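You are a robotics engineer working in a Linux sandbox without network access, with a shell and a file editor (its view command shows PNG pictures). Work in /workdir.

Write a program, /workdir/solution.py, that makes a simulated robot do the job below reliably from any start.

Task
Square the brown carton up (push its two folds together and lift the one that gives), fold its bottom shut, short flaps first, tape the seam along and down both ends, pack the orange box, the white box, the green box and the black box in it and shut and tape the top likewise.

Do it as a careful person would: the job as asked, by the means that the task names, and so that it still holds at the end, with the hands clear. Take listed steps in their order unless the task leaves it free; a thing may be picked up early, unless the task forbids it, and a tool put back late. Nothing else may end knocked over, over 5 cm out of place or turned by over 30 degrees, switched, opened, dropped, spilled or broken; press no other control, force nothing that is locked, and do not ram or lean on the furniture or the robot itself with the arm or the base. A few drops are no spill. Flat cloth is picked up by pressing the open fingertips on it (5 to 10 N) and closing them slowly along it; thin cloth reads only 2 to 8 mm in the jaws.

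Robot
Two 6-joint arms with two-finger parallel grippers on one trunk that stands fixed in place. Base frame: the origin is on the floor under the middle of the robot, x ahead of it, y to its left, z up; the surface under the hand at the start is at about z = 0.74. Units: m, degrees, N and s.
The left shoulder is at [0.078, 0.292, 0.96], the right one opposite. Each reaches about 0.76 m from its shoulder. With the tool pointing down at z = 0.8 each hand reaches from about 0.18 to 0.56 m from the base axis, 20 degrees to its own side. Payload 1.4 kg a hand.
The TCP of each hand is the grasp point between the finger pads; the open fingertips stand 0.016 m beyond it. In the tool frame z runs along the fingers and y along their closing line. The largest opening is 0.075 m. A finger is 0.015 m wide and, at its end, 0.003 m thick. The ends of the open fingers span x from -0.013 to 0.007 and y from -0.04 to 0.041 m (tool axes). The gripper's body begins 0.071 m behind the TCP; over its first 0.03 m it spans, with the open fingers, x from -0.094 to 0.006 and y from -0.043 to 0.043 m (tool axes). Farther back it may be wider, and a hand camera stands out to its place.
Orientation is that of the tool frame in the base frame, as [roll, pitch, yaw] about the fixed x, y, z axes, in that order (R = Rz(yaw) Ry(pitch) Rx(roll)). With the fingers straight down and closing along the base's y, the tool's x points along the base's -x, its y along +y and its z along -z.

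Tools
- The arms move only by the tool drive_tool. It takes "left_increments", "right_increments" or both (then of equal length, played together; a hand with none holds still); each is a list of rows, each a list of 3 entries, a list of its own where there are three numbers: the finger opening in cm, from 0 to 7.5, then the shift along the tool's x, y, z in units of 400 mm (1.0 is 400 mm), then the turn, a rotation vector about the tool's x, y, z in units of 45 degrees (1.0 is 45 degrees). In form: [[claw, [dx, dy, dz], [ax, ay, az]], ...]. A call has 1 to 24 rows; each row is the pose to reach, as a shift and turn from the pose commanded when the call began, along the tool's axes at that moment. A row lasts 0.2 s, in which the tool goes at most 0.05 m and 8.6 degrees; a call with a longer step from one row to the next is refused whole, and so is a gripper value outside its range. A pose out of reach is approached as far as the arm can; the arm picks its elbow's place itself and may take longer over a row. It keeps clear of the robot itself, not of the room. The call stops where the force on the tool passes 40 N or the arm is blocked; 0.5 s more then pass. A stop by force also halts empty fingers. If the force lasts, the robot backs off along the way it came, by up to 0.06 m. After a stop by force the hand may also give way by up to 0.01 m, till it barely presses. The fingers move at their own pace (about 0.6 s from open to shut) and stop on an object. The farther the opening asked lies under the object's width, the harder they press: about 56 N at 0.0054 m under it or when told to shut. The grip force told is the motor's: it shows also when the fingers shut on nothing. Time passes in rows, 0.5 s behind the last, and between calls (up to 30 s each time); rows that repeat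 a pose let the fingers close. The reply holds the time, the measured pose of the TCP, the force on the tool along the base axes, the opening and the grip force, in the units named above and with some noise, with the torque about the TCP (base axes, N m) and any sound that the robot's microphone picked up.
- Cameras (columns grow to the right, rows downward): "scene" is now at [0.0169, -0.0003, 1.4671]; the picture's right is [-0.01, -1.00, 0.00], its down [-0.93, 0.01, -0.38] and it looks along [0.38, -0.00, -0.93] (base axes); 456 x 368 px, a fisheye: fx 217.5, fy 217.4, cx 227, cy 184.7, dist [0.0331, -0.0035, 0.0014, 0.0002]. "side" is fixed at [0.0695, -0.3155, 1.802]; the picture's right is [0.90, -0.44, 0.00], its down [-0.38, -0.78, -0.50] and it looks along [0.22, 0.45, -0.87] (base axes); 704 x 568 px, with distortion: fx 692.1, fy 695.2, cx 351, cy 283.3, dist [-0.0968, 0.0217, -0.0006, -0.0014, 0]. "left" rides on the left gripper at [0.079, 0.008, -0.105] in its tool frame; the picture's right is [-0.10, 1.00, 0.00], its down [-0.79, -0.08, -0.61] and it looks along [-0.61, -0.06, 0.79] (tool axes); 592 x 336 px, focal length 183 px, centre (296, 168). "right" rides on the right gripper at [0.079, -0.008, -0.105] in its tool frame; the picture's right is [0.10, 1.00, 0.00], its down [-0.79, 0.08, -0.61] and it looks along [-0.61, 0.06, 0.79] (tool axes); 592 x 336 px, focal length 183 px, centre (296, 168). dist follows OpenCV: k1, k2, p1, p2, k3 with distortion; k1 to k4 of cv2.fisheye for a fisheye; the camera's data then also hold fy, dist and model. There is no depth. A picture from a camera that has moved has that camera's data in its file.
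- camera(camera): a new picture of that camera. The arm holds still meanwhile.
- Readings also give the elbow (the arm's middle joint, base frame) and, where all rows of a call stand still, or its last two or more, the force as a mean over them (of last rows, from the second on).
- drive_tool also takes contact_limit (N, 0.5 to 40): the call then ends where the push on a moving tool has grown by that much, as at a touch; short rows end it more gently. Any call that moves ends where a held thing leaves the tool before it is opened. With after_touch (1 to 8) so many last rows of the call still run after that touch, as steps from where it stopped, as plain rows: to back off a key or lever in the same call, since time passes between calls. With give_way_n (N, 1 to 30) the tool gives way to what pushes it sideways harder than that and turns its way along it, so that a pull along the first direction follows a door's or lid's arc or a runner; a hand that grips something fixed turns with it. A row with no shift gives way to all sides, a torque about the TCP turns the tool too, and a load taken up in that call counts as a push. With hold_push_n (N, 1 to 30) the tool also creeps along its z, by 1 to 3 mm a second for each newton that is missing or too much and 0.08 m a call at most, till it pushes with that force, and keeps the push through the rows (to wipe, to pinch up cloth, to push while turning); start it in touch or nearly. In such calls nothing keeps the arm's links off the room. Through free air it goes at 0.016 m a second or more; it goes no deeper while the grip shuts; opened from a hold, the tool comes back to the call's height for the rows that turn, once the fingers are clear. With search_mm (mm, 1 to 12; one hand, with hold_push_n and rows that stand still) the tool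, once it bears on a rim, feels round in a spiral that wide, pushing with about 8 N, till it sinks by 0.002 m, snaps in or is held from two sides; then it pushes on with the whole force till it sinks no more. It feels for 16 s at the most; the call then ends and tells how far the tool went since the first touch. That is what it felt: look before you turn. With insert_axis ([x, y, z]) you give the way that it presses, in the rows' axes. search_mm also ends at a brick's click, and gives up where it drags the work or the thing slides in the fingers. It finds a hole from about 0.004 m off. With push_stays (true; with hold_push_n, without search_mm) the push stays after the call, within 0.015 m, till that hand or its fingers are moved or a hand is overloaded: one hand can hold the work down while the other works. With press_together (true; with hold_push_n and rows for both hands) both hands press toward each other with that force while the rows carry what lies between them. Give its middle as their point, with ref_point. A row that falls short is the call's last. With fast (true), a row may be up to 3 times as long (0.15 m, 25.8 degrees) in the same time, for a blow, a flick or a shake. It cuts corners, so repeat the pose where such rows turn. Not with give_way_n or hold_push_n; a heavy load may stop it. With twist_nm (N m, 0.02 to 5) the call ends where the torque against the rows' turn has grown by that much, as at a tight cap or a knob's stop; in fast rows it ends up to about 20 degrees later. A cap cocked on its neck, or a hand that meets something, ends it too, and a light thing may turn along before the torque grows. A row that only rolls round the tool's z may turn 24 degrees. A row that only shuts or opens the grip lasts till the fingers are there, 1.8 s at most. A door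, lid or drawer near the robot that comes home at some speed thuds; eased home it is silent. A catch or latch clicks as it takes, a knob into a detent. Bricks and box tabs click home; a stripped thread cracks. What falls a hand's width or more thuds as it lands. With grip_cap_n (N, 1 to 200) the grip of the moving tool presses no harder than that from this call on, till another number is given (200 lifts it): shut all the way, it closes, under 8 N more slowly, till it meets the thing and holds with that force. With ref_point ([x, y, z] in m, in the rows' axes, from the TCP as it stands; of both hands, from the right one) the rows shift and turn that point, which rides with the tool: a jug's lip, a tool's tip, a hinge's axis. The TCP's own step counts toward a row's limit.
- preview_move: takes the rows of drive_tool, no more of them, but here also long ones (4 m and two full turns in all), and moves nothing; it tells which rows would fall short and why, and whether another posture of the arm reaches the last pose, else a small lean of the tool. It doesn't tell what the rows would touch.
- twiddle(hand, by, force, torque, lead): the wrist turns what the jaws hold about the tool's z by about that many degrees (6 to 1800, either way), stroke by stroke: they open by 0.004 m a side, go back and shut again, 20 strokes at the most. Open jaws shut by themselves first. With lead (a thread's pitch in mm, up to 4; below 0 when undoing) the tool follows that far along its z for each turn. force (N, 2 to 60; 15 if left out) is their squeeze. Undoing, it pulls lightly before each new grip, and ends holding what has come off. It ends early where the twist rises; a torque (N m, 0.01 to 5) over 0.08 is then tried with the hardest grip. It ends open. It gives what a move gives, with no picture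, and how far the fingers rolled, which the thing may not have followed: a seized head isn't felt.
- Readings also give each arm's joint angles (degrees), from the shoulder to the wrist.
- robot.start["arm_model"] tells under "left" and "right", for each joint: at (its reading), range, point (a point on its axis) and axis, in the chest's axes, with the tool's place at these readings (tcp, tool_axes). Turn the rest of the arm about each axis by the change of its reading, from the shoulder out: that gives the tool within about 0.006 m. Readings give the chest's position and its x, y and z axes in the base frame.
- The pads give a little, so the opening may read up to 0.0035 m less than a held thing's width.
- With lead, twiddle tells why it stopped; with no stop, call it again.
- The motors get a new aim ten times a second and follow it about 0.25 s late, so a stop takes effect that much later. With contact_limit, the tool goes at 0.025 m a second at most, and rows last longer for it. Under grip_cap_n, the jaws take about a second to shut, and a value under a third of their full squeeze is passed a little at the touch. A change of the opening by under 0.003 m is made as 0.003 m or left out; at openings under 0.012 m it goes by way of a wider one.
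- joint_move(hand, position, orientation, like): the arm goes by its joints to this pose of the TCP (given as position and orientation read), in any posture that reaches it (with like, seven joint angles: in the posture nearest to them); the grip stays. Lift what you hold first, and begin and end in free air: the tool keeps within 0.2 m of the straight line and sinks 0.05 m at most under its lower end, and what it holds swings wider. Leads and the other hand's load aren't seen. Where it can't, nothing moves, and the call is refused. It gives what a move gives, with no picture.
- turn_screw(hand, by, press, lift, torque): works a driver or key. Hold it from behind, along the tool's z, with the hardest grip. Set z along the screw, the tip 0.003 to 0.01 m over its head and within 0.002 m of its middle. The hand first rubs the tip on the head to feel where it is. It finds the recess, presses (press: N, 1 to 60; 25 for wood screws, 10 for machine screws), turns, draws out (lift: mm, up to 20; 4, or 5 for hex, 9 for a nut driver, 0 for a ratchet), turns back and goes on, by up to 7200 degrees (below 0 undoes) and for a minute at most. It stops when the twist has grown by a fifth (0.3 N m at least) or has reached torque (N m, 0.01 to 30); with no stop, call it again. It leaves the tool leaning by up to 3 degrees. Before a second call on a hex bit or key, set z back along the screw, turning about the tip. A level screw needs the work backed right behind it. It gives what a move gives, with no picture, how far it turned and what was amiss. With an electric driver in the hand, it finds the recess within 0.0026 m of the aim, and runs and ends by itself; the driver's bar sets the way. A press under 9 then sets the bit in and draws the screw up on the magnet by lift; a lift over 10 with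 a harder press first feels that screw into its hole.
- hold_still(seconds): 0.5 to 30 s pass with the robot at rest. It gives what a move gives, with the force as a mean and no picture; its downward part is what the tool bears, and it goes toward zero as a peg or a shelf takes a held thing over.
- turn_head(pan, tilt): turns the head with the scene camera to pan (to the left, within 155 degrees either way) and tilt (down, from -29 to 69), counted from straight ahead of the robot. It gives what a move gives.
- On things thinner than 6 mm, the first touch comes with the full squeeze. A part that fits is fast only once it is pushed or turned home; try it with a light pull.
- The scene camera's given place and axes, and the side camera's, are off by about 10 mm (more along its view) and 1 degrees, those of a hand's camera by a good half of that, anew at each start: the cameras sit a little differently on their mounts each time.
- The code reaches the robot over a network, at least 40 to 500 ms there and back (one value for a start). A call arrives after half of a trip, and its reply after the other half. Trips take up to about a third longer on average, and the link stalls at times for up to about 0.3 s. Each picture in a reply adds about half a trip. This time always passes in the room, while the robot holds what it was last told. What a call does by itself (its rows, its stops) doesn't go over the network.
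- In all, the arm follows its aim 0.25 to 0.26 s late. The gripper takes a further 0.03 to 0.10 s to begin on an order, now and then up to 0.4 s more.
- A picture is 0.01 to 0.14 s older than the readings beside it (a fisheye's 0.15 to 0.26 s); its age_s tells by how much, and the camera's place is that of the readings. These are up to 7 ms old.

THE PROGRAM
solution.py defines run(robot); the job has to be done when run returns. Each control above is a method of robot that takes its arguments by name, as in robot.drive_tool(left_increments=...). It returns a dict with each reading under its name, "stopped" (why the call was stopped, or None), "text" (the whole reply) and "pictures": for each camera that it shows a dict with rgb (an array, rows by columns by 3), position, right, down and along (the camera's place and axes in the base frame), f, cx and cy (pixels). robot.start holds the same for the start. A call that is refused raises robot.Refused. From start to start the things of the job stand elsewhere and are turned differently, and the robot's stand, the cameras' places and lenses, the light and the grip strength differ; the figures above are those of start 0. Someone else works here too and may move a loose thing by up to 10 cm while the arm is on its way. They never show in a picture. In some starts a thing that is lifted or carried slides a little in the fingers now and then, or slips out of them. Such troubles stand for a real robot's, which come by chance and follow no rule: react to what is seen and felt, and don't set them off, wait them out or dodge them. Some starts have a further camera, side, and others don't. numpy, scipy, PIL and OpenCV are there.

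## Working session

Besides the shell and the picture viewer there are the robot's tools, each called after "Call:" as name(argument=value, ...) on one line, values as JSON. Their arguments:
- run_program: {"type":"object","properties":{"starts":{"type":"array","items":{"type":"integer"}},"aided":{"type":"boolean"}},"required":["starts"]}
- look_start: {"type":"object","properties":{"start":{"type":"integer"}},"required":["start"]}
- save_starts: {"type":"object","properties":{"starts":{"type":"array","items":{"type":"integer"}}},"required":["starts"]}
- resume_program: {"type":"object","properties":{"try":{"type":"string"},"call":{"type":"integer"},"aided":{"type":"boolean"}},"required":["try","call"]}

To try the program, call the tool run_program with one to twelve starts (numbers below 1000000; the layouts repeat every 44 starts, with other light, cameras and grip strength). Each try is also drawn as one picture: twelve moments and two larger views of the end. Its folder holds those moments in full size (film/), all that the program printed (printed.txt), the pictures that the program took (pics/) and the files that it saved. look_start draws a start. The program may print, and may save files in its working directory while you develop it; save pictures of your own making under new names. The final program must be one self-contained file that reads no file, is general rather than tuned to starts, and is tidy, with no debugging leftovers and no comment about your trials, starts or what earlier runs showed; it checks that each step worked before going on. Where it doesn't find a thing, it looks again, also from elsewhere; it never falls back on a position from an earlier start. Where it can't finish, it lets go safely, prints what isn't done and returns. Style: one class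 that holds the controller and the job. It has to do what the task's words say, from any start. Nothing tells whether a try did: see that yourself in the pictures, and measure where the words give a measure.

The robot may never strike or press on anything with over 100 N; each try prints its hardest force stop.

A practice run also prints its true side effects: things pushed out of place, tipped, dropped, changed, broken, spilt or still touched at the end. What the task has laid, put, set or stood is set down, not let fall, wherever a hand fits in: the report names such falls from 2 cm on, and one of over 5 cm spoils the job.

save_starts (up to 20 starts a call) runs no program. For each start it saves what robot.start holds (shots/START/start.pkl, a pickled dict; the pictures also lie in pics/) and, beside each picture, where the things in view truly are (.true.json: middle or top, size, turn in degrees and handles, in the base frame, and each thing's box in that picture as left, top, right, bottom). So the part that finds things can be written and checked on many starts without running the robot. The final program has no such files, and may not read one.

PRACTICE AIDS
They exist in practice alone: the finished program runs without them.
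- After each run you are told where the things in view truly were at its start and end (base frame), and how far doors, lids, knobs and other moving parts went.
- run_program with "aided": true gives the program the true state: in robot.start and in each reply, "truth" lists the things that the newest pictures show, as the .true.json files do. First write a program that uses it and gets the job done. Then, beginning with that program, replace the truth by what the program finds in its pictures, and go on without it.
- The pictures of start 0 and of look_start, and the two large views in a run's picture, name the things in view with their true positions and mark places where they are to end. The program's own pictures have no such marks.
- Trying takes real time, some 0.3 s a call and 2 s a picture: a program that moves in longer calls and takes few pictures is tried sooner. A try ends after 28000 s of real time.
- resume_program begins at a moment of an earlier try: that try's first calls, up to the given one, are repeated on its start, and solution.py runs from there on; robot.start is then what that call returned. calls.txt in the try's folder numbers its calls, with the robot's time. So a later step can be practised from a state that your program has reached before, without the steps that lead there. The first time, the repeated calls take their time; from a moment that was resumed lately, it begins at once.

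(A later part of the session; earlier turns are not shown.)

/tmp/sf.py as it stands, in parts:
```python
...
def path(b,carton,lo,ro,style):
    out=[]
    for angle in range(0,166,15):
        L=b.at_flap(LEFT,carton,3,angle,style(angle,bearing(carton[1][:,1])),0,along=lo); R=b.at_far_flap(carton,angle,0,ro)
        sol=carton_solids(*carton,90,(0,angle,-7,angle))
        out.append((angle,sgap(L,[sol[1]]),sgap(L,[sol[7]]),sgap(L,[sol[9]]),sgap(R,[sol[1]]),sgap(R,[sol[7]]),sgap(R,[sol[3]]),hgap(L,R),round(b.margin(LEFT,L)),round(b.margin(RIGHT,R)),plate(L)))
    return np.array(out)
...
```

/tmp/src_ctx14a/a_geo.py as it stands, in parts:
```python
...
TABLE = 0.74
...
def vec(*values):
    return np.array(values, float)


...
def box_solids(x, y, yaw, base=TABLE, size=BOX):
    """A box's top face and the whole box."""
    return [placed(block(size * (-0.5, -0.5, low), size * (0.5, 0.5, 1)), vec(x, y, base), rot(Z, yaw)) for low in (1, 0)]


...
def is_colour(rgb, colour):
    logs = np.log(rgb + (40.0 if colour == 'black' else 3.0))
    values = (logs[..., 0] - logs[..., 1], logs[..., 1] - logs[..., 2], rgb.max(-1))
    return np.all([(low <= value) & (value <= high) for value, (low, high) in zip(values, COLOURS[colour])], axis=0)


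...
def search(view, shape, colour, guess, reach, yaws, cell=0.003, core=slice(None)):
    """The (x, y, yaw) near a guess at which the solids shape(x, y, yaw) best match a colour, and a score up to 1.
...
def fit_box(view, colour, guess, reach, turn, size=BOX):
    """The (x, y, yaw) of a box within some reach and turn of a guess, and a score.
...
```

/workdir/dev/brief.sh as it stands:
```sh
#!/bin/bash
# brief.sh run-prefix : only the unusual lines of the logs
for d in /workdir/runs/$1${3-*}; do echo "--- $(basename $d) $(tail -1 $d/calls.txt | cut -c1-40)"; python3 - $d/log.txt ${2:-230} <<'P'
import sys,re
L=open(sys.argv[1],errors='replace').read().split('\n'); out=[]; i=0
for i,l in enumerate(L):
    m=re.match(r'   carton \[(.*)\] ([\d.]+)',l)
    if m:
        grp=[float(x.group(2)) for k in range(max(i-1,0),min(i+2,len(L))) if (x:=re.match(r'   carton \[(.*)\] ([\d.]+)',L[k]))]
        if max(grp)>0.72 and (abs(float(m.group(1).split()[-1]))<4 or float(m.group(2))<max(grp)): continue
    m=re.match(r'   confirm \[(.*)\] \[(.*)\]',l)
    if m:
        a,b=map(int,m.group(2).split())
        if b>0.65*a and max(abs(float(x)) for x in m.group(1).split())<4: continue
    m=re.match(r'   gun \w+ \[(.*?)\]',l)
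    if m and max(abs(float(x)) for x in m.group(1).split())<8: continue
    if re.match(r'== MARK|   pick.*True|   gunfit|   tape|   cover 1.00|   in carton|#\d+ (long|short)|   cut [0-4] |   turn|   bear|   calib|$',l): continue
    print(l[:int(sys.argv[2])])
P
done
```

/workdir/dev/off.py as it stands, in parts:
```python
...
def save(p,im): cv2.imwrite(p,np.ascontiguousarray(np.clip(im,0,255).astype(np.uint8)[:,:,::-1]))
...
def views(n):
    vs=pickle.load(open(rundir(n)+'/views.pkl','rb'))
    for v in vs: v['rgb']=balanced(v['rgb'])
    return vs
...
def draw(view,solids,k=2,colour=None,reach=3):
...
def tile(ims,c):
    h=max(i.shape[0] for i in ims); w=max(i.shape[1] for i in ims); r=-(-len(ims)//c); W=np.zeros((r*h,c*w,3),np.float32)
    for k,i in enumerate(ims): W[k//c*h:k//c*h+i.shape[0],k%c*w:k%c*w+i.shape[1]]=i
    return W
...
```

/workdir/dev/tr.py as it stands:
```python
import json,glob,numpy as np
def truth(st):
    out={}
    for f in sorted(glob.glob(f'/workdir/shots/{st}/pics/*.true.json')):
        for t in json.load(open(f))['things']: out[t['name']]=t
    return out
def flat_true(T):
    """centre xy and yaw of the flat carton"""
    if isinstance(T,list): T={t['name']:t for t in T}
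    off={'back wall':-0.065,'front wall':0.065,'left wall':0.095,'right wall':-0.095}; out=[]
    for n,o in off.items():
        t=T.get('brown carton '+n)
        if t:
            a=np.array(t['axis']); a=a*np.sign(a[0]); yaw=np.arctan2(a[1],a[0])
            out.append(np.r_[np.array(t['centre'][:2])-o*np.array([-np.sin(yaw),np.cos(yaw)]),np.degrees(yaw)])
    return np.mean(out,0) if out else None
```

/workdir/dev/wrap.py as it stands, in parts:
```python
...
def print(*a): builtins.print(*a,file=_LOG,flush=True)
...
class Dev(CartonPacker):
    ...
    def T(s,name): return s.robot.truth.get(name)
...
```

```bash
cd /workdir && for s in 29 20 41 36 9 3; do dev/brief.sh 080_start$s 150 "" | uniq -c | head -34; done
```

```text
      1 --- 080_start29 890 1502.3 s camera
      1 #119 STOPPED stopped in row 2 (left hand): the force on the tool passed its limit at 40 N (the readings are from after the 
      1 #119 FAILED lined | stopped in row 2 (left hand): the force on the tool passed its limit at 40 N (the readings | play<play<settle<descend<nudge_box<nu
      1 #119  l[0.783 0.114 0.78 ] F[-1.  1. -1.] r[ 0.162 -0.534  1.002] F[-0. -1.  1.]    
      1 #148 STOPPED stopped in row 2 (left hand): the force on the tool passed its limit at 40 N (the readings are from after the 
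      1 #150 STOPPED stopped in row 4 (left hand): the force on the tool passed its limit at 40 N (the readings are from after the 
      1 #150 FAILED lined | stopped in row 4 (left hand): the force on the tool passed its limit at 40 N (the readings | play<play<move<withdraw<move_box<line
      1 #150  l[0.694 0.067 0.835] F[-32.   5.  -6.] r[ 0.161 -0.532  1.002] F[ 0. -1. -0.]    
      1 #167 STOPPED stopped in row 2 (left hand): the force on the tool passed its limit at 40 N (the readings are from after the 
      1 #167 left hand out of reach, a row 1 (row 1: the arm is stretched; short by 0.013 m and 0.0 degrees)
      1 #176 STOPPED stopped in row 3 (left hand): the force on the tool passed its limit at 40 N (the readings are from after the 
      1 #178 STOPPED stopped in row 4 (left hand): the force on the tool passed its limit at 40 N (the readings are from after the 
      1 #178 FAILED lined | stopped in row 4 (left hand): the force on the tool passed its limit at 40 N (the readings | play<play<move<withdraw<move_box<line
      1 #178  l[0.689 0.075 0.811] F[ 4. -1. -0.] r[ 0.158 -0.532  1.001] F[ 0. -0.  0.]    
      1 #195 STOPPED stopped in row 1 (left hand): the force on the tool passed its limit at 40 N (the readings are from after the 
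      1 #197 STOPPED stopped in row 4 (left hand): the force on the tool passed its limit at 40 N (the readings are from after the 
      1 #197 FAILED lined | stopped in row 4 (left hand): the force on the tool passed its limit at 40 N (the readings | play<play<move<withdraw<move_box<line
      1 #197  l[0.692 0.06  0.788] F[-18.   3.  -3.] r[ 0.156 -0.53   1.   ] F[0. 0. 0.]    
      1 #214 STOPPED stopped in row 1 (left hand): the force on the tool passed its limit at 40 N (the readings are from after the 
      1 #215 STOPPED stopped in row 1 (left hand): the force on the tool passed its limit at 40 N (the readings are from after the 
      1 #215 FAILED lined | stopped in row 1 (left hand): the force on the tool passed its limit at 40 N (the readings | play<play<move<grip<move_box<line_box
      1 #215  l[0.714 0.049 0.824] F[-56.  10.  -5.] r[ 0.153 -0.53   1.   ] F[-0. -0.  0.]  [0.444, 0.13, 0.742] -69.0 0
      1 #232 STOPPED stopped in row 2 (left hand): the force on the tool passed its limit at 40 N (the readings are from after the 
      1 #240 STOPPED stopped in row 2 (left hand): the force on the tool passed its limit at 40 N (the readings are from after the 
      1    pick black right [0.    0.    0.    0.014] 0.0749 False
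      1 #284 STOPPED stopped in row 1 (right hand): the force on the tool passed its limit at 40 N (the readings are from after the
      1 #339 FAILED squared | the carton did not open | open_flat<square_up
      1 #339  l[0.453 0.133 0.742] F[-1.  3.  1.] r[ 0.44  -0.188  0.756] F[ 0. -2.  1.]    
      1    carton [ 0.397 -0.041 24.501  4.341] 0.84 {'upper': (0, 0, 0, 0)}
      1    carton [ 0.397 -0.041 24.577  4.455] 0.83 {'upper': (0, 0, 0, 0)}
      1    carton [ 0.4   -0.041 23.984  2.575] 0.59 {'upper': (0, 95, 0, 95)}
      1    carton [ 0.4   -0.043 23.994  2.508] 0.72 {'upper': (0, 95, 0, 95)}
      1    shift [0.499 0.337 6.   ] -> [   0.41    0.27 -105.  ] cost 1.11 hold [0] 13
      1    cut 5 
      1 --- 080_start20 790 1337.4 s drive_tool
      1    carton [ 0.398 -0.039 25.374  0.702] 0.58 {'upper': (0, 95, 0, 95)}
      1    carton [ 0.396 -0.044 23.262 -0.727] 0.71 {'upper': (0, 95, 0, 95)}
      1    shift [ 0.462  0.33  10.   ] -> [   0.41     0.266 -105.   ] cost 1.15 hold [0] 13
      1 #391 STOPPED stopped in row 11 (left hand): the force on the tool changed by as much as was asked; the commanded pose now l
      1    cover 0.00
      1 #460 FAILED white | a box did not go into its place | stow_box<stow_box<load_box<pack_box
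      1 #460  l[0.153 0.533 1.002] F[0. 0. 0.] r[ 0.391 -0.302  0.878] F[ 1. -1. -1.] backB=90 leftB=90 rightB=94 [0.336, 0.012, 0.787] 24.0 90
      1    BRING BACK
      1    pick white right [0.    0.    0.    0.014] 0.0749 False
      1 #533 FAILED white | a box did not go into its place | stow_box<stow_box<load_box<pack_box
      1 #533  l[0.152 0.531 1.002] F[ 0. -0.  0.] r[ 0.391 -0.3    0.876] F[ 0.  0. -2.] backB=90 leftB=90 rightB=94 [0.336, 0.012, 0.787] 24.0 90
      1    BRING BACK
      1 #594 FAILED white | a box did not go into its place | stow_box<stow_box<load_box<pack_box
      1 #594  l[0.152 0.531 1.002] F[ 0.  0. -0.] r[ 0.39  -0.301  0.875] F[-0.  1. -1.] backB=90 leftB=90 rightB=94 [0.336, 0.012, 0.787] 24.0 90
      1    BRING BACK
      1 #655 FAILED white | a box did not go into its place | stow_box<stow_box<load_box<pack_box
      1 #655  l[0.151 0.531 1.003] F[-0.  1.  1.] r[ 0.392 -0.302  0.877] F[ 0.  0. -2.] backB=90 leftB=90 rightB=94 [0.336, 0.012, 0.787] 24.0 90
      1    BRING BACK
      1 #718 FAILED white | a box did not go into its place | stow_box<stow_box<load_box<pack_box
      1 #718  l[0.152 0.531 1.002] F[-0. -0.  0.] r[ 0.393 -0.3    0.876] F[ 0. -0. -1.] backB=90 leftB=90 right wall=87 rightB=94 [0.336, 0.012, 0.787] 24.0 
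      1    BRING BACK
      1 #778 FAILED white | a box did not go into its place | stow_box<stow_box<load_box<pack_box
      1 #778  l[0.152 0.531 1.003] F[-0. -0.  0.] r[ 0.392 -0.302  0.877] F[-1.  0. -1.] backB=90 leftB=90 right wall=87 rightB=94 [0.336, 0.012, 0.787] 24.0 
      1 Stopped, as a box did not go into its place. Not done: white, green, black, top, tape2, home.
      1 --- 080_start41 664 1143.6 s camera
      1    carton [ 0.389 -0.034 25.86  -0.81 ] 0.55 {'upper': (0, 95, 0, 95)}
      1    carton [ 0.386 -0.036 24.573 -1.683] 0.70 {'upper': (0, 95, 0, 95)}
      1    shift [ 0.462  0.381 10.   ] -> [   0.41     0.317 -105.   ] cost 1.48 hold [0] 12
      1    cover 0.00
      1 #437 STOPPED stopped in row 3 (right hand): the held thing left the tool; the commanded pose is now the measured one
      1 #437 FAILED green | stopped in row 3 (right hand): the held thing left the tool; the commanded pose is now the | play<play<move<pick_box<pick_box<load
      1 #437  l[0.153 0.539 0.998] F[-0.  0.  0.] r[ 0.401 -0.466  0.828] F[ 3. -1. -1.] backB=90 leftB=90 [0.365, 0.027, 0.787] 27.0 90
      1    BRING BACK
      1 !! joint limit right -2.0 [ 36.  50.  57.  90.  78. -81.] move<stow_box<stow_box
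      1 !! joint limit right -1.3 [ 37.  59.  45.  89.  78. -80.] move<push_home<push_home
      1    shift [  0.418   0.301 -96.001] -> [0.464 0.382 8.   ] cost 1.04 hold [0] 13
      1 The carton is packed, and shut and taped at both ends.
      1 --- 080_start36 935 1713.4 s camera
      1    carton [ 0.395 -0.026 24.591  1.679] 0.54 {'upper': (0, 95, 0, 95)}
      1    carton [ 0.394 -0.031 22.676 -0.641] 0.71 {'upper': (0, 95, 0, 95)}
      1    shift [ 0.498  0.443 -2.   ] -> [   0.41     0.378 -105.   ] cost 1.70 hold [0] 11
      1    shift [  0.424   0.369 -89.833] -> [   0.41     0.378 -105.   ] cost 0.25 hold [1] 13
      1    gun left [-8. -3. -4.] [-8. -0.  1.]
      1    cover 0.78
      1 #343 FAILED tape1 | the tape does not cover the seam and both ends | inspect_tape<tape_seam
      1 #343  l[0.174 0.529 1.002] F[ 1.  1. -0.] r[ 0.173 -0.521  0.993] F[-0. -1. -1.]  [0.369, 0.024, 0.851] -156.0 90
      1    gun left [-10.  -2.  -1.] [-10.  -1.   2.]
      1 #453 STOPPED stopped in row 24 (right hand): the force on the tool changed by as much as was asked; the commanded pose now 
      1    cover 0.00
      1    gun left [-8. -3. -6.] [-9. -0.  2.]
      1 #690 FAILED tape2 | the roller is caught at the far end | finish_tape<tape_seam
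      1 #690  l[0.623 0.067 1.019] F[-4.  0. -3.] r[ 0.409 -0.075  0.832] F[-0.  0. 11.] backB=90 backT=90 frontT=90 leftT=90 right wall=89 rightB=93 rightT=9
      1    shift [   0.388    0.366 -103.819] -> [   0.41     0.378 -105.   ] cost 0.11 hold [1] 13
      1 #791 FAILED tape2 | the roller is caught at the far end | finish_tape<tape_seam
      1 #791  l[0.622 0.068 1.017] F[-5.  1. -5.] r[ 0.41  -0.075  0.833] F[-1. -1. 10.] backB=90 backT=90 frontT=90 leftT=90 right wall=89 rightB=93 rightT=9
      1    shift [   0.404    0.381 -100.92 ] -> [0.494 0.443 0.   ] cost 2.78 hold [1] 8
      1    shift [  0.474   0.398 -42.05 ] -> [0.494 0.443 0.   ] cost 0.42 hold [0] 13
      1 The carton is packed, and shut and taped at both ends.
      1 --- 080_start9 926 1475.2 s camera
      1    carton [ 0.386 -0.054 26.607 -2.582] 0.54 {'upper': (0, 95, 0, 95)}
      1    carton [ 0.385 -0.056 25.665 -1.804] 0.71 {'upper': (0, 95, 0, 95)}
      1    shift [ 0.456  0.3   14.   ] -> [   0.41     0.236 -105.   ] cost 1.19 hold [0] 13
      1 #349 STOPPED stopped in row 10 (left hand): the force on the tool changed by as much as was asked; the commanded pose now l
      1    cover 0.00
      1 #417 FAILED white | a box did not go into its place | stow_box<stow_box<load_box<pack_box
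      1 #417  l[0.162 0.535 1.004] F[0. 0. 1.] r[ 0.389 -0.343  0.876] F[-1.  0. -1.] backB=90 leftB=90 rightB=93 [0.336, -0.008, 0.787] 26.0 90
      1    see white scene [-10.  -1.   2.] 1.00 
      1    BRING BACK
      1    see white scene [-10.  -1.   1.] 1.00 
      1 #478 FAILED white | a box did not go into its place | stow_box<stow_box<load_box<pack_box
      1 #478  l[0.163 0.532 1.004] F[0. 0. 0.] r[ 0.389 -0.342  0.876] F[ 1. -0. -1.] backB=90 leftB=90 rightB=93 [0.336, -0.008, 0.787] 26.0 90
      1    see white scene [-10.  -0.   1.] 1.00 
      1    BRING BACK
      1    see white scene [-9. -0.  0.] 1.00 
      1    pick white right [0.    0.    0.    0.014] 0.0749 False
      1 #551 FAILED white | a box did not go into its place | stow_box<stow_box<load_box<pack_box
      1 #551  l[0.163 0.532 1.004] F[-0.  1. -1.] r[ 0.391 -0.342  0.877] F[-0.  0. -2.] backB=90 leftB=90 rightB=93 [0.336, -0.008, 0.787] 26.0 90
      1    BRING BACK
      1 #612 FAILED white | a box did not go into its place | stow_box<stow_box<load_box<pack_box
      1 #612  l[0.163 0.533 1.004] F[0. 0. 0.] r[ 0.389 -0.341  0.877] F[ 1. -0. -0.] backB=90 leftB=90 rightB=93 [0.336, -0.008, 0.787] 26.0 90
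      1    BRING BACK
      1 #675 FAILED white | a box did not go into its place | stow_box<stow_box<load_box<pack_box
      1 #675  l[0.163 0.531 1.004] F[-0.  0.  1.] r[ 0.388 -0.34   0.876] F[ 1.  1. -1.] backB=90 leftB=90 rightB=93 [0.336, -0.008, 0.787] 26.0 90
      1    BRING BACK
      1    shift [   0.408    0.235 -107.959] -> [ 0.459  0.301 14.   ] cost 1.22 hold [0] 13
      1 The carton is packed, and shut and taped at both ends.
      1 --- 080_start3 796 1393.3 s drive_tool
      1    carton [ 0.388 -0.031 26.155 -1.862] 0.56 {'upper': (0, 95, 0, 95)}
      1    shift [0.551 0.376 8.   ] -> [   0.41     0.311 -105.   ] cost 1.46 hold [0] 12
      1 #402 STOPPED stopped in row 9 (left hand): the force on the tool changed by as much as was asked; the commanded pose now li
      1    cover 0.00
      1 #470 FAILED white | a box did not go into its place | stow_box<stow_box<load_box<pack_box
      1 #470  l[0.167 0.524 0.999] F[-0. -0. -1.] r[ 0.386 -0.384  0.875] F[ 0.  1. -2.] backB=88 leftB=90 rightB=94 [0.34, 0.014, 0.791] 22.0 92
      1    BRING BACK
      1 #534 FAILED white | a box did not go into its place | stow_box<stow_box<load_box<pack_box
      1 #534  l[0.166 0.521 0.998] F[-0.  1.  1.] r[ 0.384 -0.384  0.878] F[ 1.  0. -0.] backB=88 leftB=90 rightB=94 [0.34, 0.014, 0.791] 22.0 91
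      1    BRING BACK
      1 #596 FAILED white | a box did not go into its place | stow_box<stow_box<load_box<pack_box
      1 #596  l[0.167 0.522 0.997] F[-1.  0. -0.] r[ 0.386 -0.383  0.876] F[ 0.  1. -1.] backB=88 leftB=90 rightB=94 [0.34, 0.014, 0.791] 22.0 91
      1    BRING BACK
      1 #659 FAILED white | a box did not go into its place | stow_box<stow_box<load_box<pack_box
      1 #659  l[0.166 0.521 0.997] F[0. 0. 0.] r[ 0.382 -0.382  0.875] F[ 0.  1. -0.] backB=89 leftB=90 rightB=94 [0.34, 0.014, 0.791] 22.0 91
      1    BRING BACK
      1 #722 FAILED white | a box did not go into its place | stow_box<stow_box<load_box<pack_box
      1 #722  l[0.167 0.52  0.998] F[-0.  0.  0.] r[ 0.385 -0.382  0.876] F[ 0.  1. -1.] backB=89 leftB=90 rightB=94 [0.34, 0.014, 0.791] 22.0 91
      1    BRING BACK
      1 #784 FAILED white | a box did not go into its place | stow_box<stow_box<load_box<pack_box
      1 #784  l[0.167 0.522 0.998] F[ 0.  0. -0.] r[ 0.384 -0.381  0.877] F[-1.  1. -1.] backB=89 leftB=90 rightB=94 [0.34, 0.014, 0.79] 22.0 91
      1 Stopped, as a box did not go into its place. Not done: white, green, black, top, tape2, home.
```

```bash
cd /workdir && for s in 20 3 9 29 41 36; do echo "-- $s"; grep -E 'in carton' runs/080_start$s/log.txt | cut -c1-170 | head -5; done; cat dev/hist.py | head -20; python3 dev/hist.py 80 20 436 452
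```

```text
-- 20
   in carton ('orange', [-54, -13, 7], -1, 0)
   in carton ('orange', [-54, -13, 7], -1, 0)
-- 3
   in carton ('orange', [-54, -16, 9], -1, 2)
   in carton ('orange', [-54, -15, 9], -1, 2)
-- 9
   in carton ('orange', [-52, -18, 7], -1, 0)
   in carton ('orange', [-52, -18, 7], -1, 0)
   in carton ('orange', [-60, -18, 7], -1, 0) ('white', [-2, -13, 4], 0, 0)
   in carton ('orange', [-58, -18, 7], 0, 0) ('white', [-2, -12, 4], -1, 0) ('green', [-54, -11, 41], 2, 0)
   in carton ('orange', [-58, -18, 7], 0, 0) ('white', [-2, -12, 4], 0, 0) ('green', [-67, -8, 41], -1, 0)
-- 29
   in carton ('orange', [-53, -19, 8], 0, 0)
   in carton ('orange', [-53, -19, 8], 0, 0)
   in carton ('orange', [-57, -19, 7], -3, 0) ('white', [1, -19, 4], 0, 0)
   in carton ('orange', [-56, -18, 7], 0, 0) ('white', [1, -18, 4], 0, 0) ('green', [-52, -15, 41], 3, 0)
   in carton ('orange', [-56, -18, 7], 0, 0) ('white', [1, -18, 4], 0, 0) ('green', [-68, -14, 41], -1, 0)
-- 41
   in carton ('orange', [-59, -9, 7], -1, 0)
   in carton ('orange', [-60, -9, 7], -1, 0)
   in carton ('orange', [-62, -8, 7], -3, 0) ('white', [-6, -5, 6], 0, 4)
   in carton ('orange', [-62, -8, 7], -2, 0) ('white', [-6, -5, 6], 0, 4) ('green', [-60, -13, 41], 1, 0)
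   in carton ('orange', [-62, -8, 7], -2, 0) ('white', [-6, -5, 6], 0, 4) ('green', [-68, -11, 41], -1, 0)
-- 36
   in carton ('orange', [-58, -14, 9], 2, 2)
   in carton ('orange', [-60, -13, 9], 1, 2)
   in carton ('orange', [-61, -10, 9], -1, 2) ('white', [-5, -7, 5], 0, 3)
   in carton ('orange', [-61, -10, 9], -1, 2) ('white', [-5, -7, 5], 0, 3) ('green', [-61, -12, 43], 1, 2)
   in carton ('orange', [-61, -10, 9], -1, 2) ('white', [-5, -7, 5], 0, 3) ('green', [-69, -10, 43], -1, 2)
# hist.py run start from to : truth of carton joints per call
import sys,json,glob,numpy as np
d=glob.glob('/workdir/runs/%03d_start%s'%(int(sys.argv[1]),sys.argv[2]))[0]; last=None
for l in open(d+'/calls.jsonl'):
    x=json.loads(l); r=x['r']
    if not int(sys.argv[3])<=x['n']<=int(sys.argv[4]): continue
    T={t['name']:t for t in r.get('truth',[])} if r.get('truth') else {}
    s=' '.join(sorted(f"{k[13:].replace(' flap','').replace(' bottom','B').replace(' top','T')}={t['now']:.0f}" for k,t in T.items() if 'now' in t and abs(t['now'])>1.5 and 'left wall' not in k and 'back wall' not in k))
    c=T.get('brown carton',{})
    f=lambda h:'%s%s F%s'%(h[0],np.round(r[h+'_position'],3).tolist(),np.round(r.get(h+'_mean force',r[h+'_contact_force'])).astype(int).tolist()) if h+'_position' in r else ''
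    if x['name']!='camera': print(x['n'],x['name'][:5],'t%.0f'%r.get('clock',0),f('left'),f('right'),s,c.get('centre',''),c.get('yaw',''),c.get('tilt',''))
436 drive t831 l[0.16, 0.519, 1.015] F[-1, 0, 0] r[0.391, -0.302, 0.777] F[-1, 0, 1] backB=90 frontB=90 leftB=90 right wall=87 rightB=94 [0.336, 0.012, 0.787] 24.0 90
437 drive t833 l[0.16, 0.519, 1.015] F[0, 0, 0] r[0.391, -0.303, 0.776] F[-2, 0, 2] backB=90 frontB=90 leftB=90 right wall=87 rightB=94 [0.336, 0.012, 0.787] 24.0 90
438 drive t834 l[0.16, 0.519, 1.015] F[0, 0, 0] r[0.394, -0.304, 0.843] F[1, 0, -2] backB=90 frontB=90 leftB=90 rightB=94 [0.336, 0.012, 0.787] 24.0 90
439 drive t838 l[0.16, 0.519, 1.015] F[-1, 0, 0] r[0.368, -0.245, 0.854] F[2, -1, -1] backB=90 frontB=90 leftB=90 rightB=94 [0.336, 0.012, 0.787] 24.0 90
441 drive t842 l[0.16, 0.519, 1.015] F[0, 0, -1] r[0.373, -0.07, 0.964] F[0, 0, 0] backB=90 leftB=90 right wall=87 rightB=94 [0.336, 0.012, 0.787] 24.0 90
442 drive t844 l[0.16, 0.519, 1.016] F[-1, -1, 0] r[0.372, -0.071, 0.839] F[0, 0, 0] backB=90 frontB=90 leftB=90 rightB=94 [0.336, 0.012, 0.787] 24.0 90
443 drive t845 l[0.16, 0.519, 1.016] F[0, 0, -1] r[0.375, -0.068, 0.824] F[0, 0, 1] backB=90 frontB=90 leftB=90 right wall=87 rightB=94 [0.336, 0.012, 0.787] 24.0 90
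444 drive t846 l[0.16, 0.519, 1.016] F[0, 0, 0] r[0.376, -0.069, 0.821] F[0, 0, 0] backB=90 frontB=90 leftB=90 right wall=87 rightB=94 [0.336, 0.012, 0.787] 24.0 90
445 drive t847 l[0.16, 0.519, 1.016] F[0, -1, 0] r[0.374, -0.07, 0.798] F[0, 1, 5] backB=90 frontB=90 leftB=90 right wall=87 rightB=94 [0.336, 0.012, 0.787] 24.0 90
446 drive t848 l[0.16, 0.519, 1.016] F[0, 0, -1] r[0.374, -0.07, 0.797] F[-2, -1, 11] backB=90 frontB=90 leftB=90 right wall=87 rightB=94 [0.336, 0.012, 0.787] 24.0 90
447 drive t850 l[0.16, 0.519, 1.016] F[0, -1, -1] r[0.373, -0.07, 0.796] F[-1, 0, 16] backB=90 frontB=90 leftB=90 right wall=87 rightB=94 [0.336, 0.012, 0.787] 24.0 90
448 drive t851 l[0.16, 0.519, 1.016] F[0, -1, 0] r[0.373, -0.071, 0.795] F[0, 0, 23] backB=90 frontB=90 leftB=90 right wall=87 rightB=94 [0.336, 0.012, 0.787] 24.0 90
449 drive t852 l[0.16, 0.519, 1.016] F[0, -1, 0] r[0.376, -0.07, 0.812] F[0, 1, -2] backB=90 frontB=90 leftB=90 right wall=87 rightB=94 [0.336, 0.012, 0.787] 24.0 90
450 drive t853 l[0.16, 0.519, 1.016] F[0, 0, 0] r[0.376, -0.071, 0.84] F[0, 0, -1] backB=90 frontB=90 leftB=90 rightB=94 [0.336, 0.012, 0.787] 24.0 90
451 drive t854 l[0.16, 0.519, 1.016] F[0, -1, 0] r[0.377, -0.074, 0.879] F[1, 1, -2] backB=90 leftB=90 right wall=87 rightB=94 [0.336, 0.012, 0.787] 24.0 90
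452 drive t855 l[0.16, 0.519, 1.016] F[0, -1, 0] r[0.379, -0.079, 0.926] F[0, 0, -1] backB=90 leftB=90 right wall=87 rightB=94 [0.336, 0.012, 0.787] 24.0 90
```

```bash
cd /workdir && grep -n -E 'MARK (over|orange)' runs/080_start20/log.txt; python3 dev/hist.py 80 20 417 429 | cut -c1-100 | sed 's/l\[[^]]*\] F\[[^]]*\]//'; grep -n -B1 -A3 "in carton" runs/080_start20/log.txt | head; grep -n "def tile\|def views\|def save\|def draw\|def state" -A3 dev/off.py | head -40
```

```text
70:== MARK over call 395 t=765
76:== MARK orange call 428 t=821
417 drive t798  r[0.334, -0.088, 0.79] F[0, 0, 2] backB=90 frontB=90
418 drive t800  r[0.335, -0.088, 0.788] F[-2, -1, 7] backB=90 frontB
419 drive t801  r[0.335, -0.089, 0.788] F[0, 0, 6] backB=90 frontB=9
420 drive t804  r[0.352, -0.081, 0.928] F[0, 0, -1] backB=90 frontB=
422 drive t807  r[0.404, -0.046, 0.962] F[-4, -3, -1] backB=90 front
423 drive t809  r[0.382, -0.058, 0.823] F[-2, -2, 1] backB=90 frontB
424 drive t812  r[0.356, -0.075, 0.783] F[8, 2, 12] backB=90 backT=2
425 drive t814  r[0.407, -0.045, 0.964] F[-4, -2, -2] backB=90 front
427 drive t820  r[0.173, -0.517, 1.015] F[0, -2, 1]  [0.336, 0.012, 
428 drive t821  r[0.163, -0.518, 1.015] F[1, 0, 2]  [0.336, 0.012, 0
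73-   confirm [-0. -0.  0.] [88 86]
74:   in carton ('orange', [-54, -13, 7], -1, 0)
75:   in carton ('orange', [-54, -13, 7], -1, 0)
76-== MARK orange call 428 t=821
77-   carton [ 0.366 -0.048 22.978  3.793] 0.99 {'upper': (0, 0, 0, 0)}
78-   pick white right [10.     0.     0.015  0.019] 0.046 True
7:def save(p,im): cv2.imwrite(p,np.ascontiguousarray(np.clip(im,0,255).astype(np.uint8)[:,:,::-1]))
8-class Fake:
9-    def __init__(s,st): s.start=pickle.load(open(f'/workdir/shots/{st}/start.pkl','rb'))
10-    def camera(s,camera): return s.start
--
12:def views(n):
13-    vs=pickle.load(open(rundir(n)+'/views.pkl','rb'))
14-    for v in vs: v['rgb']=balanced(v['rgb'])
15-    return vs
16:def state(n,call=None):
17-    f=open(rundir(n)+'/states.pkl','rb'); got=None
18-    try:
19-        while True:
--
24:def draw(view,solids,k=2,colour=None,reach=3):
25-    im=view['rgb'].copy(); im[view['clear']==0]=im[view['clear']==0]*0.6+(60,0,60)
26-    im=cv2.resize(im,None,fx=k,fy=k,interpolation=cv2.INTER_CUBIC)
27-    if solids:
--
33:def tile(ims,c):
34-    h=max(i.shape[0] for i in ims); w=max(i.shape[1] for i in ims); r=-(-len(ims)//c); W=np.zeros((r*h,c*w,3),np.float32)
35-    for k,i in enumerate(ims): W[k//c*h:k//c*h+i.shape[0],k%c*w:k%c*w+i.shape[1]]=i
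36-    return W
```

```bash
cd /workdir && for s in "20 422 425" ; do python3 dev/hist.py 80 $s | sed 's/l\[[^]]*\] F\[[^]]*\]//'; done; python3 - <<'P'
import json,glob,numpy as np
for st in (20,3,9,29,41,36):
    d='/workdir/runs/080_start%d'%st
    L=open(d+'/log.txt').read()
    import re
    for nm in ('orange','green'):
        m=re.search(r'MARK %s call (\d+)'%nm,L)
        if not m: continue
        n=int(m.group(1))
        for l in open(d+'/calls.jsonl'):
            x=json.loads(l)
            if x['n']==n-4:
                r=x['r']; T={t['name']:t for t in r.get('truth',[])}
                print(st,nm,np.round(r['right_position'],3),r['right_orientation'],np.round(r.get('right_mean force',r['right_contact_force'])),r['right_wrist_torque'],{k[13:]:t['now'] for k,t in T.items() if 'top flap' in k and abs(t['now'])>1.5})
P
```

```text
422 drive t807  r[0.404, -0.046, 0.962] F[-4, -3, -1] backB=90 frontB=90 right wall=87 rightB=94 [0.336, 0.012, 0.787] 24.0 90
423 drive t809  r[0.382, -0.058, 0.823] F[-2, -2, 1] backB=90 frontB=90 leftB=90 right wall=87 rightB=94 [0.336, 0.012, 0.787] 24.0 90
424 drive t812  r[0.356, -0.075, 0.783] F[8, 2, 12] backB=90 backT=2 frontB=90 leftB=90 right wall=87 rightB=94 [0.336, 0.012, 0.787] 24.0 90
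425 drive t814  r[0.407, -0.045, 0.964] F[-4, -2, -2] backB=90 frontB=90 right wall=87 rightB=94 [0.336, 0.012, 0.787] 24.0 90
20 orange [ 0.356 -0.075  0.783] [170.5, 7.7, -63.9] [ 8.  2. 12.] [-0.5, 0.36, 0.22] {'back top flap': 2.1}
3 orange [ 0.348 -0.063  0.786] [173.5, 8.6, -66.8] [ 7.  1. 10.] [-0.43, 0.3, 0.28] {'back top flap': 4.6}
9 orange [ 0.361 -0.095  0.785] [170.4, 6.1, -60.4] [ 8.  2. 11.] [-0.51, 0.31, 0.21] {}
9 green [ 0.342 -0.094  0.815] [166.8, 9.0, -62.6] [ 3.  2. -1.] [0.0, 0.03, 0.04] {}
29 orange [ 0.375 -0.076  0.784] [167.4, 7.9, -62.8] [ 7.  3. 11.] [-0.49, 0.26, 0.27] {'back top flap': 1.8}
29 green [ 0.357 -0.078  0.815] [163.0, 10.4, -65.0] [ 3.  1. -1.] [0.02, 0.03, 0.0] {}
41 orange [ 0.382 -0.069  0.785] [167.7, 7.2, -63.3] [8. 2. 9.] [-0.33, 0.25, 0.13] {'back top flap': 2.4}
41 green [ 0.372 -0.068  0.817] [164.9, 9.0, -64.6] [ 4.  3. -1.] [-0.05, 0.01, 0.01] {}
36 orange [ 0.347 -0.06   0.789] [168.3, 8.4, -71.4] [8. 2. 6.] [-0.31, 0.25, 0.2] {'back top flap': 2.6}
36 green [ 0.338 -0.062  0.821] [165.7, 9.8, -73.2] [ 3.  1. -0.] [-0.03, 0.01, 0.03] {}
```

```bash
cd /workdir && cat > /tmp/c1.py <<'P'
import sys; sys.path.insert(0,'/workdir/dev')
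from off import *
ims=[]
for st in ('80/22','80/19'):
    vs=views(st); v=[v for v in vs if 'find_boxes' in v['why']][0]
    t=v['truth'].get('white box') or next(x['truth']['white box'] for x in vs if 'white box' in x['truth'])
    f,s=fit_box(v,'white',vec(0.48,-0.03,0,TABLE),0.32,90); print(st,f,s)
    f2,s2=fit_box(v,'white',vec(*t['centre'][:2],t['yaw'],TABLE),0.02,10); print(' true',t['centre'],f2,s2)
    im=draw(v,box_solids(*f)[:1]+box_solids(*f2)[:1],4); ims.append(im[100:620,450:1250])
    m=is_colour(v['rgb'],'white'); ims.append(cv2.resize(np.dstack([m*255.]*3),None,fx=4,fy=4,interpolation=0)[100:620,450:1250])
save('/tmp/a.png',cv2.resize(tile(ims,2),None,fx=0.7,fy=0.7))
P
python3 /tmp/c1.py
```

```text
Traceback (most recent call last):
  File "/tmp/c1.py", line 5, in <module>
    vs=views(st); v=[v for v in vs if 'find_boxes' in v['why']][0]
  File "/workdir/dev/off.py", line 13, in views
    vs=pickle.load(open(rundir(n)+'/views.pkl','rb'))
                        ~~~~~~^^^
  File "/workdir/dev/off.py", line 11, in rundir
    def rundir(n): return glob.glob('/workdir/runs/'+('%03d_start%d'%n if isinstance(n,tuple) else f'{int(n):03d}_*'))[0]
                                                                                                      ~~~^^^
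ValueError: invalid literal for int() with base 10: '80/22'
```

View /tmp/a.png

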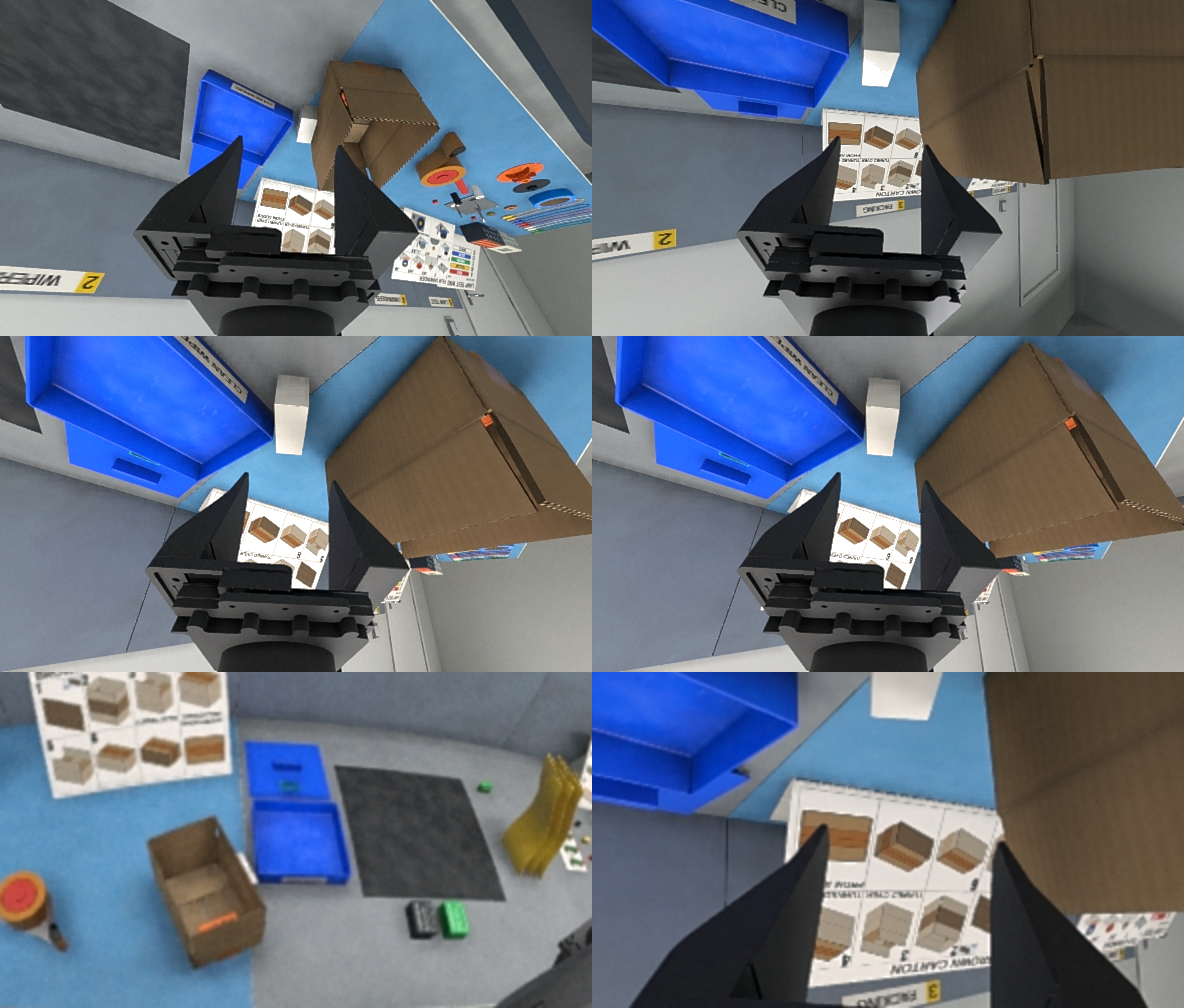

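```bash
cd /workdir && sed -i "s#('80/22','80/19')#((80,22),(80,19))#" /tmp/c1.py && python3 /tmp/c1.py
```

```text
(80, 22) [ 0.7302  0.0098 63.4313] 0.72090936
 true [0.729, 0.012, 0.757] [   0.73      0.0098 -114.615 ] 0.72683537
(80, 19) [  0.7177  -0.0704 -32.177 ] 0.72393656
 true [0.716, -0.071, 0.757] [  0.7177  -0.0705 -32.2091] 0.7505556
```

```bash
cd /workdir && cat > /tmp/c1.py <<'P'
import sys; sys.path.insert(0,'/workdir/dev')
from off import *
ims=[]
for st,g in (((80,22),(0.73,0.01,63)),((80,19),(0.7177,-0.07,-32))):
    vs=views(st); v=[v for v in vs if 'find_boxes' in v['why']][1]
    f,s=fit_box(v,'white',vec(*g,TABLE),0.14,90); print(st,f,s)
    f2,s2=fit_box(v,'white',vec(*g,TABLE),0.02,10); print(' true',f2,s2)
    im=draw(v,box_solids(*f)[:1]+box_solids(*f2)[:1],4); ims.append(im[200:560,600:1200])
    m=is_colour(cv2.morphologyEx(v['rgb'],cv2.MORPH_CLOSE,np.ones((3,3))),'white'); ims.append(cv2.resize(np.dstack([m*255.]*3),None,fx=4,fy=4,interpolation=0)[200:560,600:1200])
save('/tmp/a.png',tile(ims,2))
P
python3 /tmp/c1.py
```

```text
(80, 22) [ 0.8111  0.1483 59.4013] 0.67582506
 true [ 0.73    0.01   64.0631] 0.719353
(80, 19) [ 0.7882  0.0082 59.2225] 0.707469
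 true [  0.7174  -0.0705 -33.9477] 0.72576696
```

View /tmp/a.png

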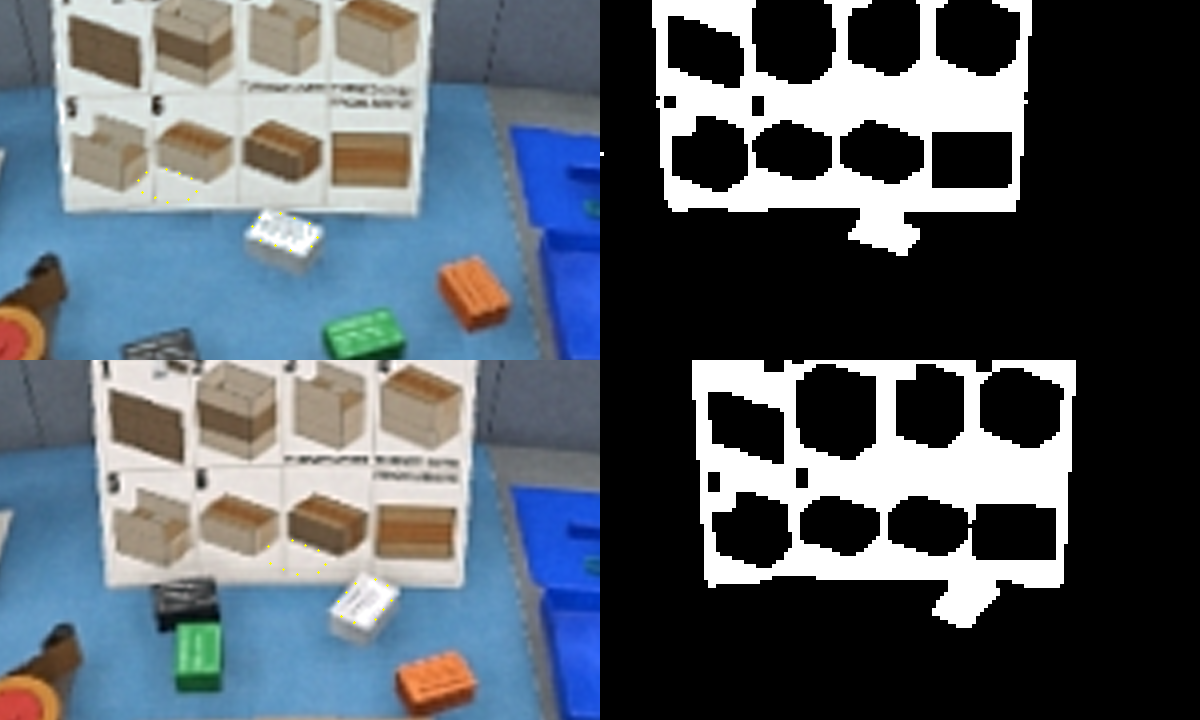

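```bash
cd /workdir && cat > /tmp/c2.py <<'P'
import json,sys,numpy as np
def show(st,a,b,h='left'):
    for l in open('/workdir/runs/080_start%d/calls.jsonl'%st):
        x=json.loads(l); r=x['r']
        if a<=x['n']<=b and h+'_position' in r:
            T={t['name']:t for t in r.get('truth',[])}
            print(x['n'],np.round(r[h+'_position'],3),np.round(r[h+'_orientation']),np.round(r[h+'_joint angles']).astype(int).tolist(),np.round(r[h+'_contact_force']).astype(int),r[h+'_grip_width'],'STOP' if r.get('stopped') else '',[(k[0],t['centre'][:2],t['yaw']) for k,t in T.items() if k in sys.argv[4:]])
show(int(sys.argv[1]),int(sys.argv[2]),int(sys.argv[3]))
P
python3 /tmp/c2.py 38 148 154 "green box"; python3 /tmp/c2.py 29 116 119 "black box"; python3 /tmp/c2.py 29 143 150 "green box"
```

```text
148 [0.639 0.222 0.89 ] [161.  49.  87.] [-2, 60, 0, 43, 54, 42, -75] [-5  0  0] 0.0661  [('g', [0.655, 0.171], 92.0)]
150 [0.646 0.169 0.828] [167.  49.  87.] [4, 78, 0, 20, 62, 42, -75] [ 0 -1  1] 0.0661  [('g', [0.655, 0.171], 92.0)]
151 [0.655 0.159 0.814] [162.  52.  81.] [4, 80, 0, 21, 56, 39, -76] [-2  0  6] 0.0665  [('g', [0.655, 0.171], 92.0)]
152 [0.642 0.151 0.792] [166.  55.  82.] [4, 82, 0, 24, 56, 36, -77] [-38   2   5] 0.0665 STOP [('g', [0.655, 0.171], 92.0)]
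153 [0.642 0.15  0.791] [165.  56.  82.] [4, 82, 0, 25, 54, 35, -77] [3 1 1] 0.0749  [('g', [0.655, 0.171], 92.0)]
154 [0.625 0.156 0.815] [173.  56.  88.] [3, 79, 0, 23, 64, 35, -78] [-14   0   0] 0.0749 STOP [('g', [0.655, 0.171], 92.0)]
116 [0.765 0.112 0.845] [124.   2.  75.] [19, 80, 0, 29, 15, 92, -86] [-4  2  0] 0.0  [('b', [0.721, 0.099], -102.0)]
117 [0.776 0.108 0.844] [119.   1.  74.] [19, 83, 0, 28, 8, 92, -88] [-3  0  6] 0.0  [('b', [0.727, 0.098], -102.0)]
118 [0.757 0.116 0.8  ] [127.   1.  74.] [19, 84, 0, 29, 14, 92, -87] [-2  0  3] 0.0  [('b', [0.722, 0.099], -102.0)]
119 [0.762 0.114 0.807] [125.   1.  75.] [19, 84, 0, 29, 12, 92, -87] [-1  1 -1] 0.0 STOP [('b', [0.72, 0.099], -101.0)]
143 [0.162 0.526 1.012] [ 180.   16. -116.] [-66, -10, 0, 105, 69, 90, -2] [ 1  1 -1] 0.0  [('g', [0.411, -0.384], -180.0)]
145 [0.663 0.126 0.902] [160.  50.  97.] [10, 58, 0, 47, 34, 54, -51] [-6  1  0] 0.0662  [('g', [0.411, -0.384], -180.0)]
147 [0.694 0.082 0.846] [154.  50.  87.] [13, 79, 0, 20, 38, 52, -53] [-9  1  8] 0.0662  [('g', [0.411, -0.384], -180.0)]
148 [0.699 0.068 0.843] [144.  52.  73.] [12, 78, 0, 28, 28, 46, -57] [-23   5  -5] 0.0662 STOP [('g', [0.411, -0.384], -180.0)]
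149 [0.7   0.071 0.857] [144.  52.  74.] [12, 74, 0, 31, 27, 48, -56] [ 5 -2  0] 0.0749  [('g', [0.411, -0.384], -180.0)]
150 [0.684 0.076 0.854] [152.  52.  81.] [12, 74, 0, 29, 34, 48, -56] [-32   5  -6] 0.0749 STOP [('g', [0.411, -0.384], -180.0)]
```

```bash
cd /workdir; python3 - <<'P'
import json,numpy as np
for l in open('/workdir/runs/080_start8/calls.jsonl'):
    x=json.loads(l); r=x['r']
    if 112<=x['n']<=136 and 'left_position' in r:
        T={t['name']:t for t in r.get('truth',[])}; t=T.get('black box',{})
        print(x['n'],*[f"{np.round(r[h+'_position'],3)} q3={r[h+'_joint angles'][3]:.0f} {np.round(r[h+'_contact_force']).astype(int)}" for h in('left','right')],t.get('centre'),t.get('yaw'))
P
```

```text
113 [0.575 0.023 0.895] q3=47 [ 1 -1  1] [ 0.162 -0.52   1.016] q3=105 [0 0 0] [0.722, 0.007, 0.757] -77.0
115 [ 0.58  -0.018  0.828] q3=42 [-5  1  0] [ 0.162 -0.52   1.016] q3=105 [ 1 -2  1] [0.722, 0.007, 0.757] -77.0
116 [ 0.584 -0.02   0.806] q3=44 [0 0 2] [ 0.162 -0.52   1.016] q3=105 [0 0 1] [0.722, 0.007, 0.757] -77.0
117 [ 0.586 -0.021  0.803] q3=44 [-5  2  0] [ 0.162 -0.52   1.016] q3=105 [1 0 0] [0.722, 0.007, 0.757] -77.0
118 [ 0.585 -0.021  0.782] q3=44 [0 0 0] [ 0.162 -0.52   1.016] q3=105 [ 1 -1  0] [0.722, 0.007, 0.757] -77.0
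119 [ 0.587 -0.022  0.779] q3=44 [ 5 -2  2] [ 0.162 -0.52   1.016] q3=105 [1 0 0] [0.722, 0.007, 0.757] -77.0
120 [ 0.578 -0.023  0.844] q3=45 [ 5 -2 -2] [ 0.162 -0.52   1.016] q3=105 [0 0 0] [0.722, 0.007, 0.757] -77.0
121 [ 0.359 -0.029  0.858] q3=123 [ 1 -2 -1] [ 0.162 -0.52   1.015] q3=105 [1 0 1] [0.722, 0.007, 0.757] -77.0
122 [ 0.362 -0.03   0.86 ] q3=123 [ 2 -1 -2] [ 0.162 -0.52   1.015] q3=105 [ 1 -1 -1] [0.722, 0.007, 0.757] -77.0
123 [ 0.357 -0.028  0.82 ] q3=126 [1 1 1] [ 0.162 -0.52   1.015] q3=105 [0 0 0] [0.722, 0.007, 0.757] -77.0
124 [ 0.36  -0.033  0.8  ] q3=127 [0 1 0] [ 0.162 -0.52   1.015] q3=105 [ 1 -1  1] [0.722, 0.007, 0.757] -77.0
125 [ 0.366 -0.032  0.803] q3=127 [1 0 1] [ 0.162 -0.52   1.015] q3=105 [0 0 1] [0.722, 0.007, 0.757] -77.0
126 [ 0.365 -0.034  0.794] q3=127 [-1  2  8] [ 0.162 -0.52   1.015] q3=105 [1 0 0] [0.722, 0.007, 0.757] -77.0
127 [ 0.366 -0.034  0.793] q3=127 [-1  1  1] [ 0.162 -0.52   1.015] q3=105 [ 0  0 -1] [0.722, 0.007, 0.757] -77.0
128 [ 0.337 -0.007  0.914] q3=128 [ 2 -1  0] [ 0.162 -0.52   1.015] q3=105 [0 0 0] [0.722, 0.007, 0.757] -77.0
129 [0.165 0.524 1.016] q3=105 [ 0  0 -1] [ 0.162 -0.519  1.015] q3=105 [ 1  0 -1] [0.722, 0.007, 0.757] -77.0
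131 [0.164 0.522 1.016] q3=105 [-1  0 -1] [ 0.381 -0.018  0.902] q3=72 [-3 -2  0] [0.722, 0.007, 0.757] -77.0
133 [0.164 0.522 1.016] q3=105 [0 1 0] [ 0.376 -0.024  0.838] q3=81 [ 0 -1  1] [0.722, 0.007, 0.757] -77.0
134 [0.164 0.522 1.016] q3=105 [1 0 0] [ 0.377 -0.02   0.813] q3=84 [0 0 0] [0.722, 0.007, 0.757] -77.0
135 [0.164 0.522 1.016] q3=105 [ 0  0 -1] [ 0.378 -0.022  0.809] q3=85 [0 1 1] [0.722, 0.007, 0.757] -77.0
136 [0.164 0.522 1.016] q3=105 [ 0  2 -1] [ 0.377 -0.021  0.786] q3=87 [0 0 1] [0.722, 0.007, 0.757] -77.0
```

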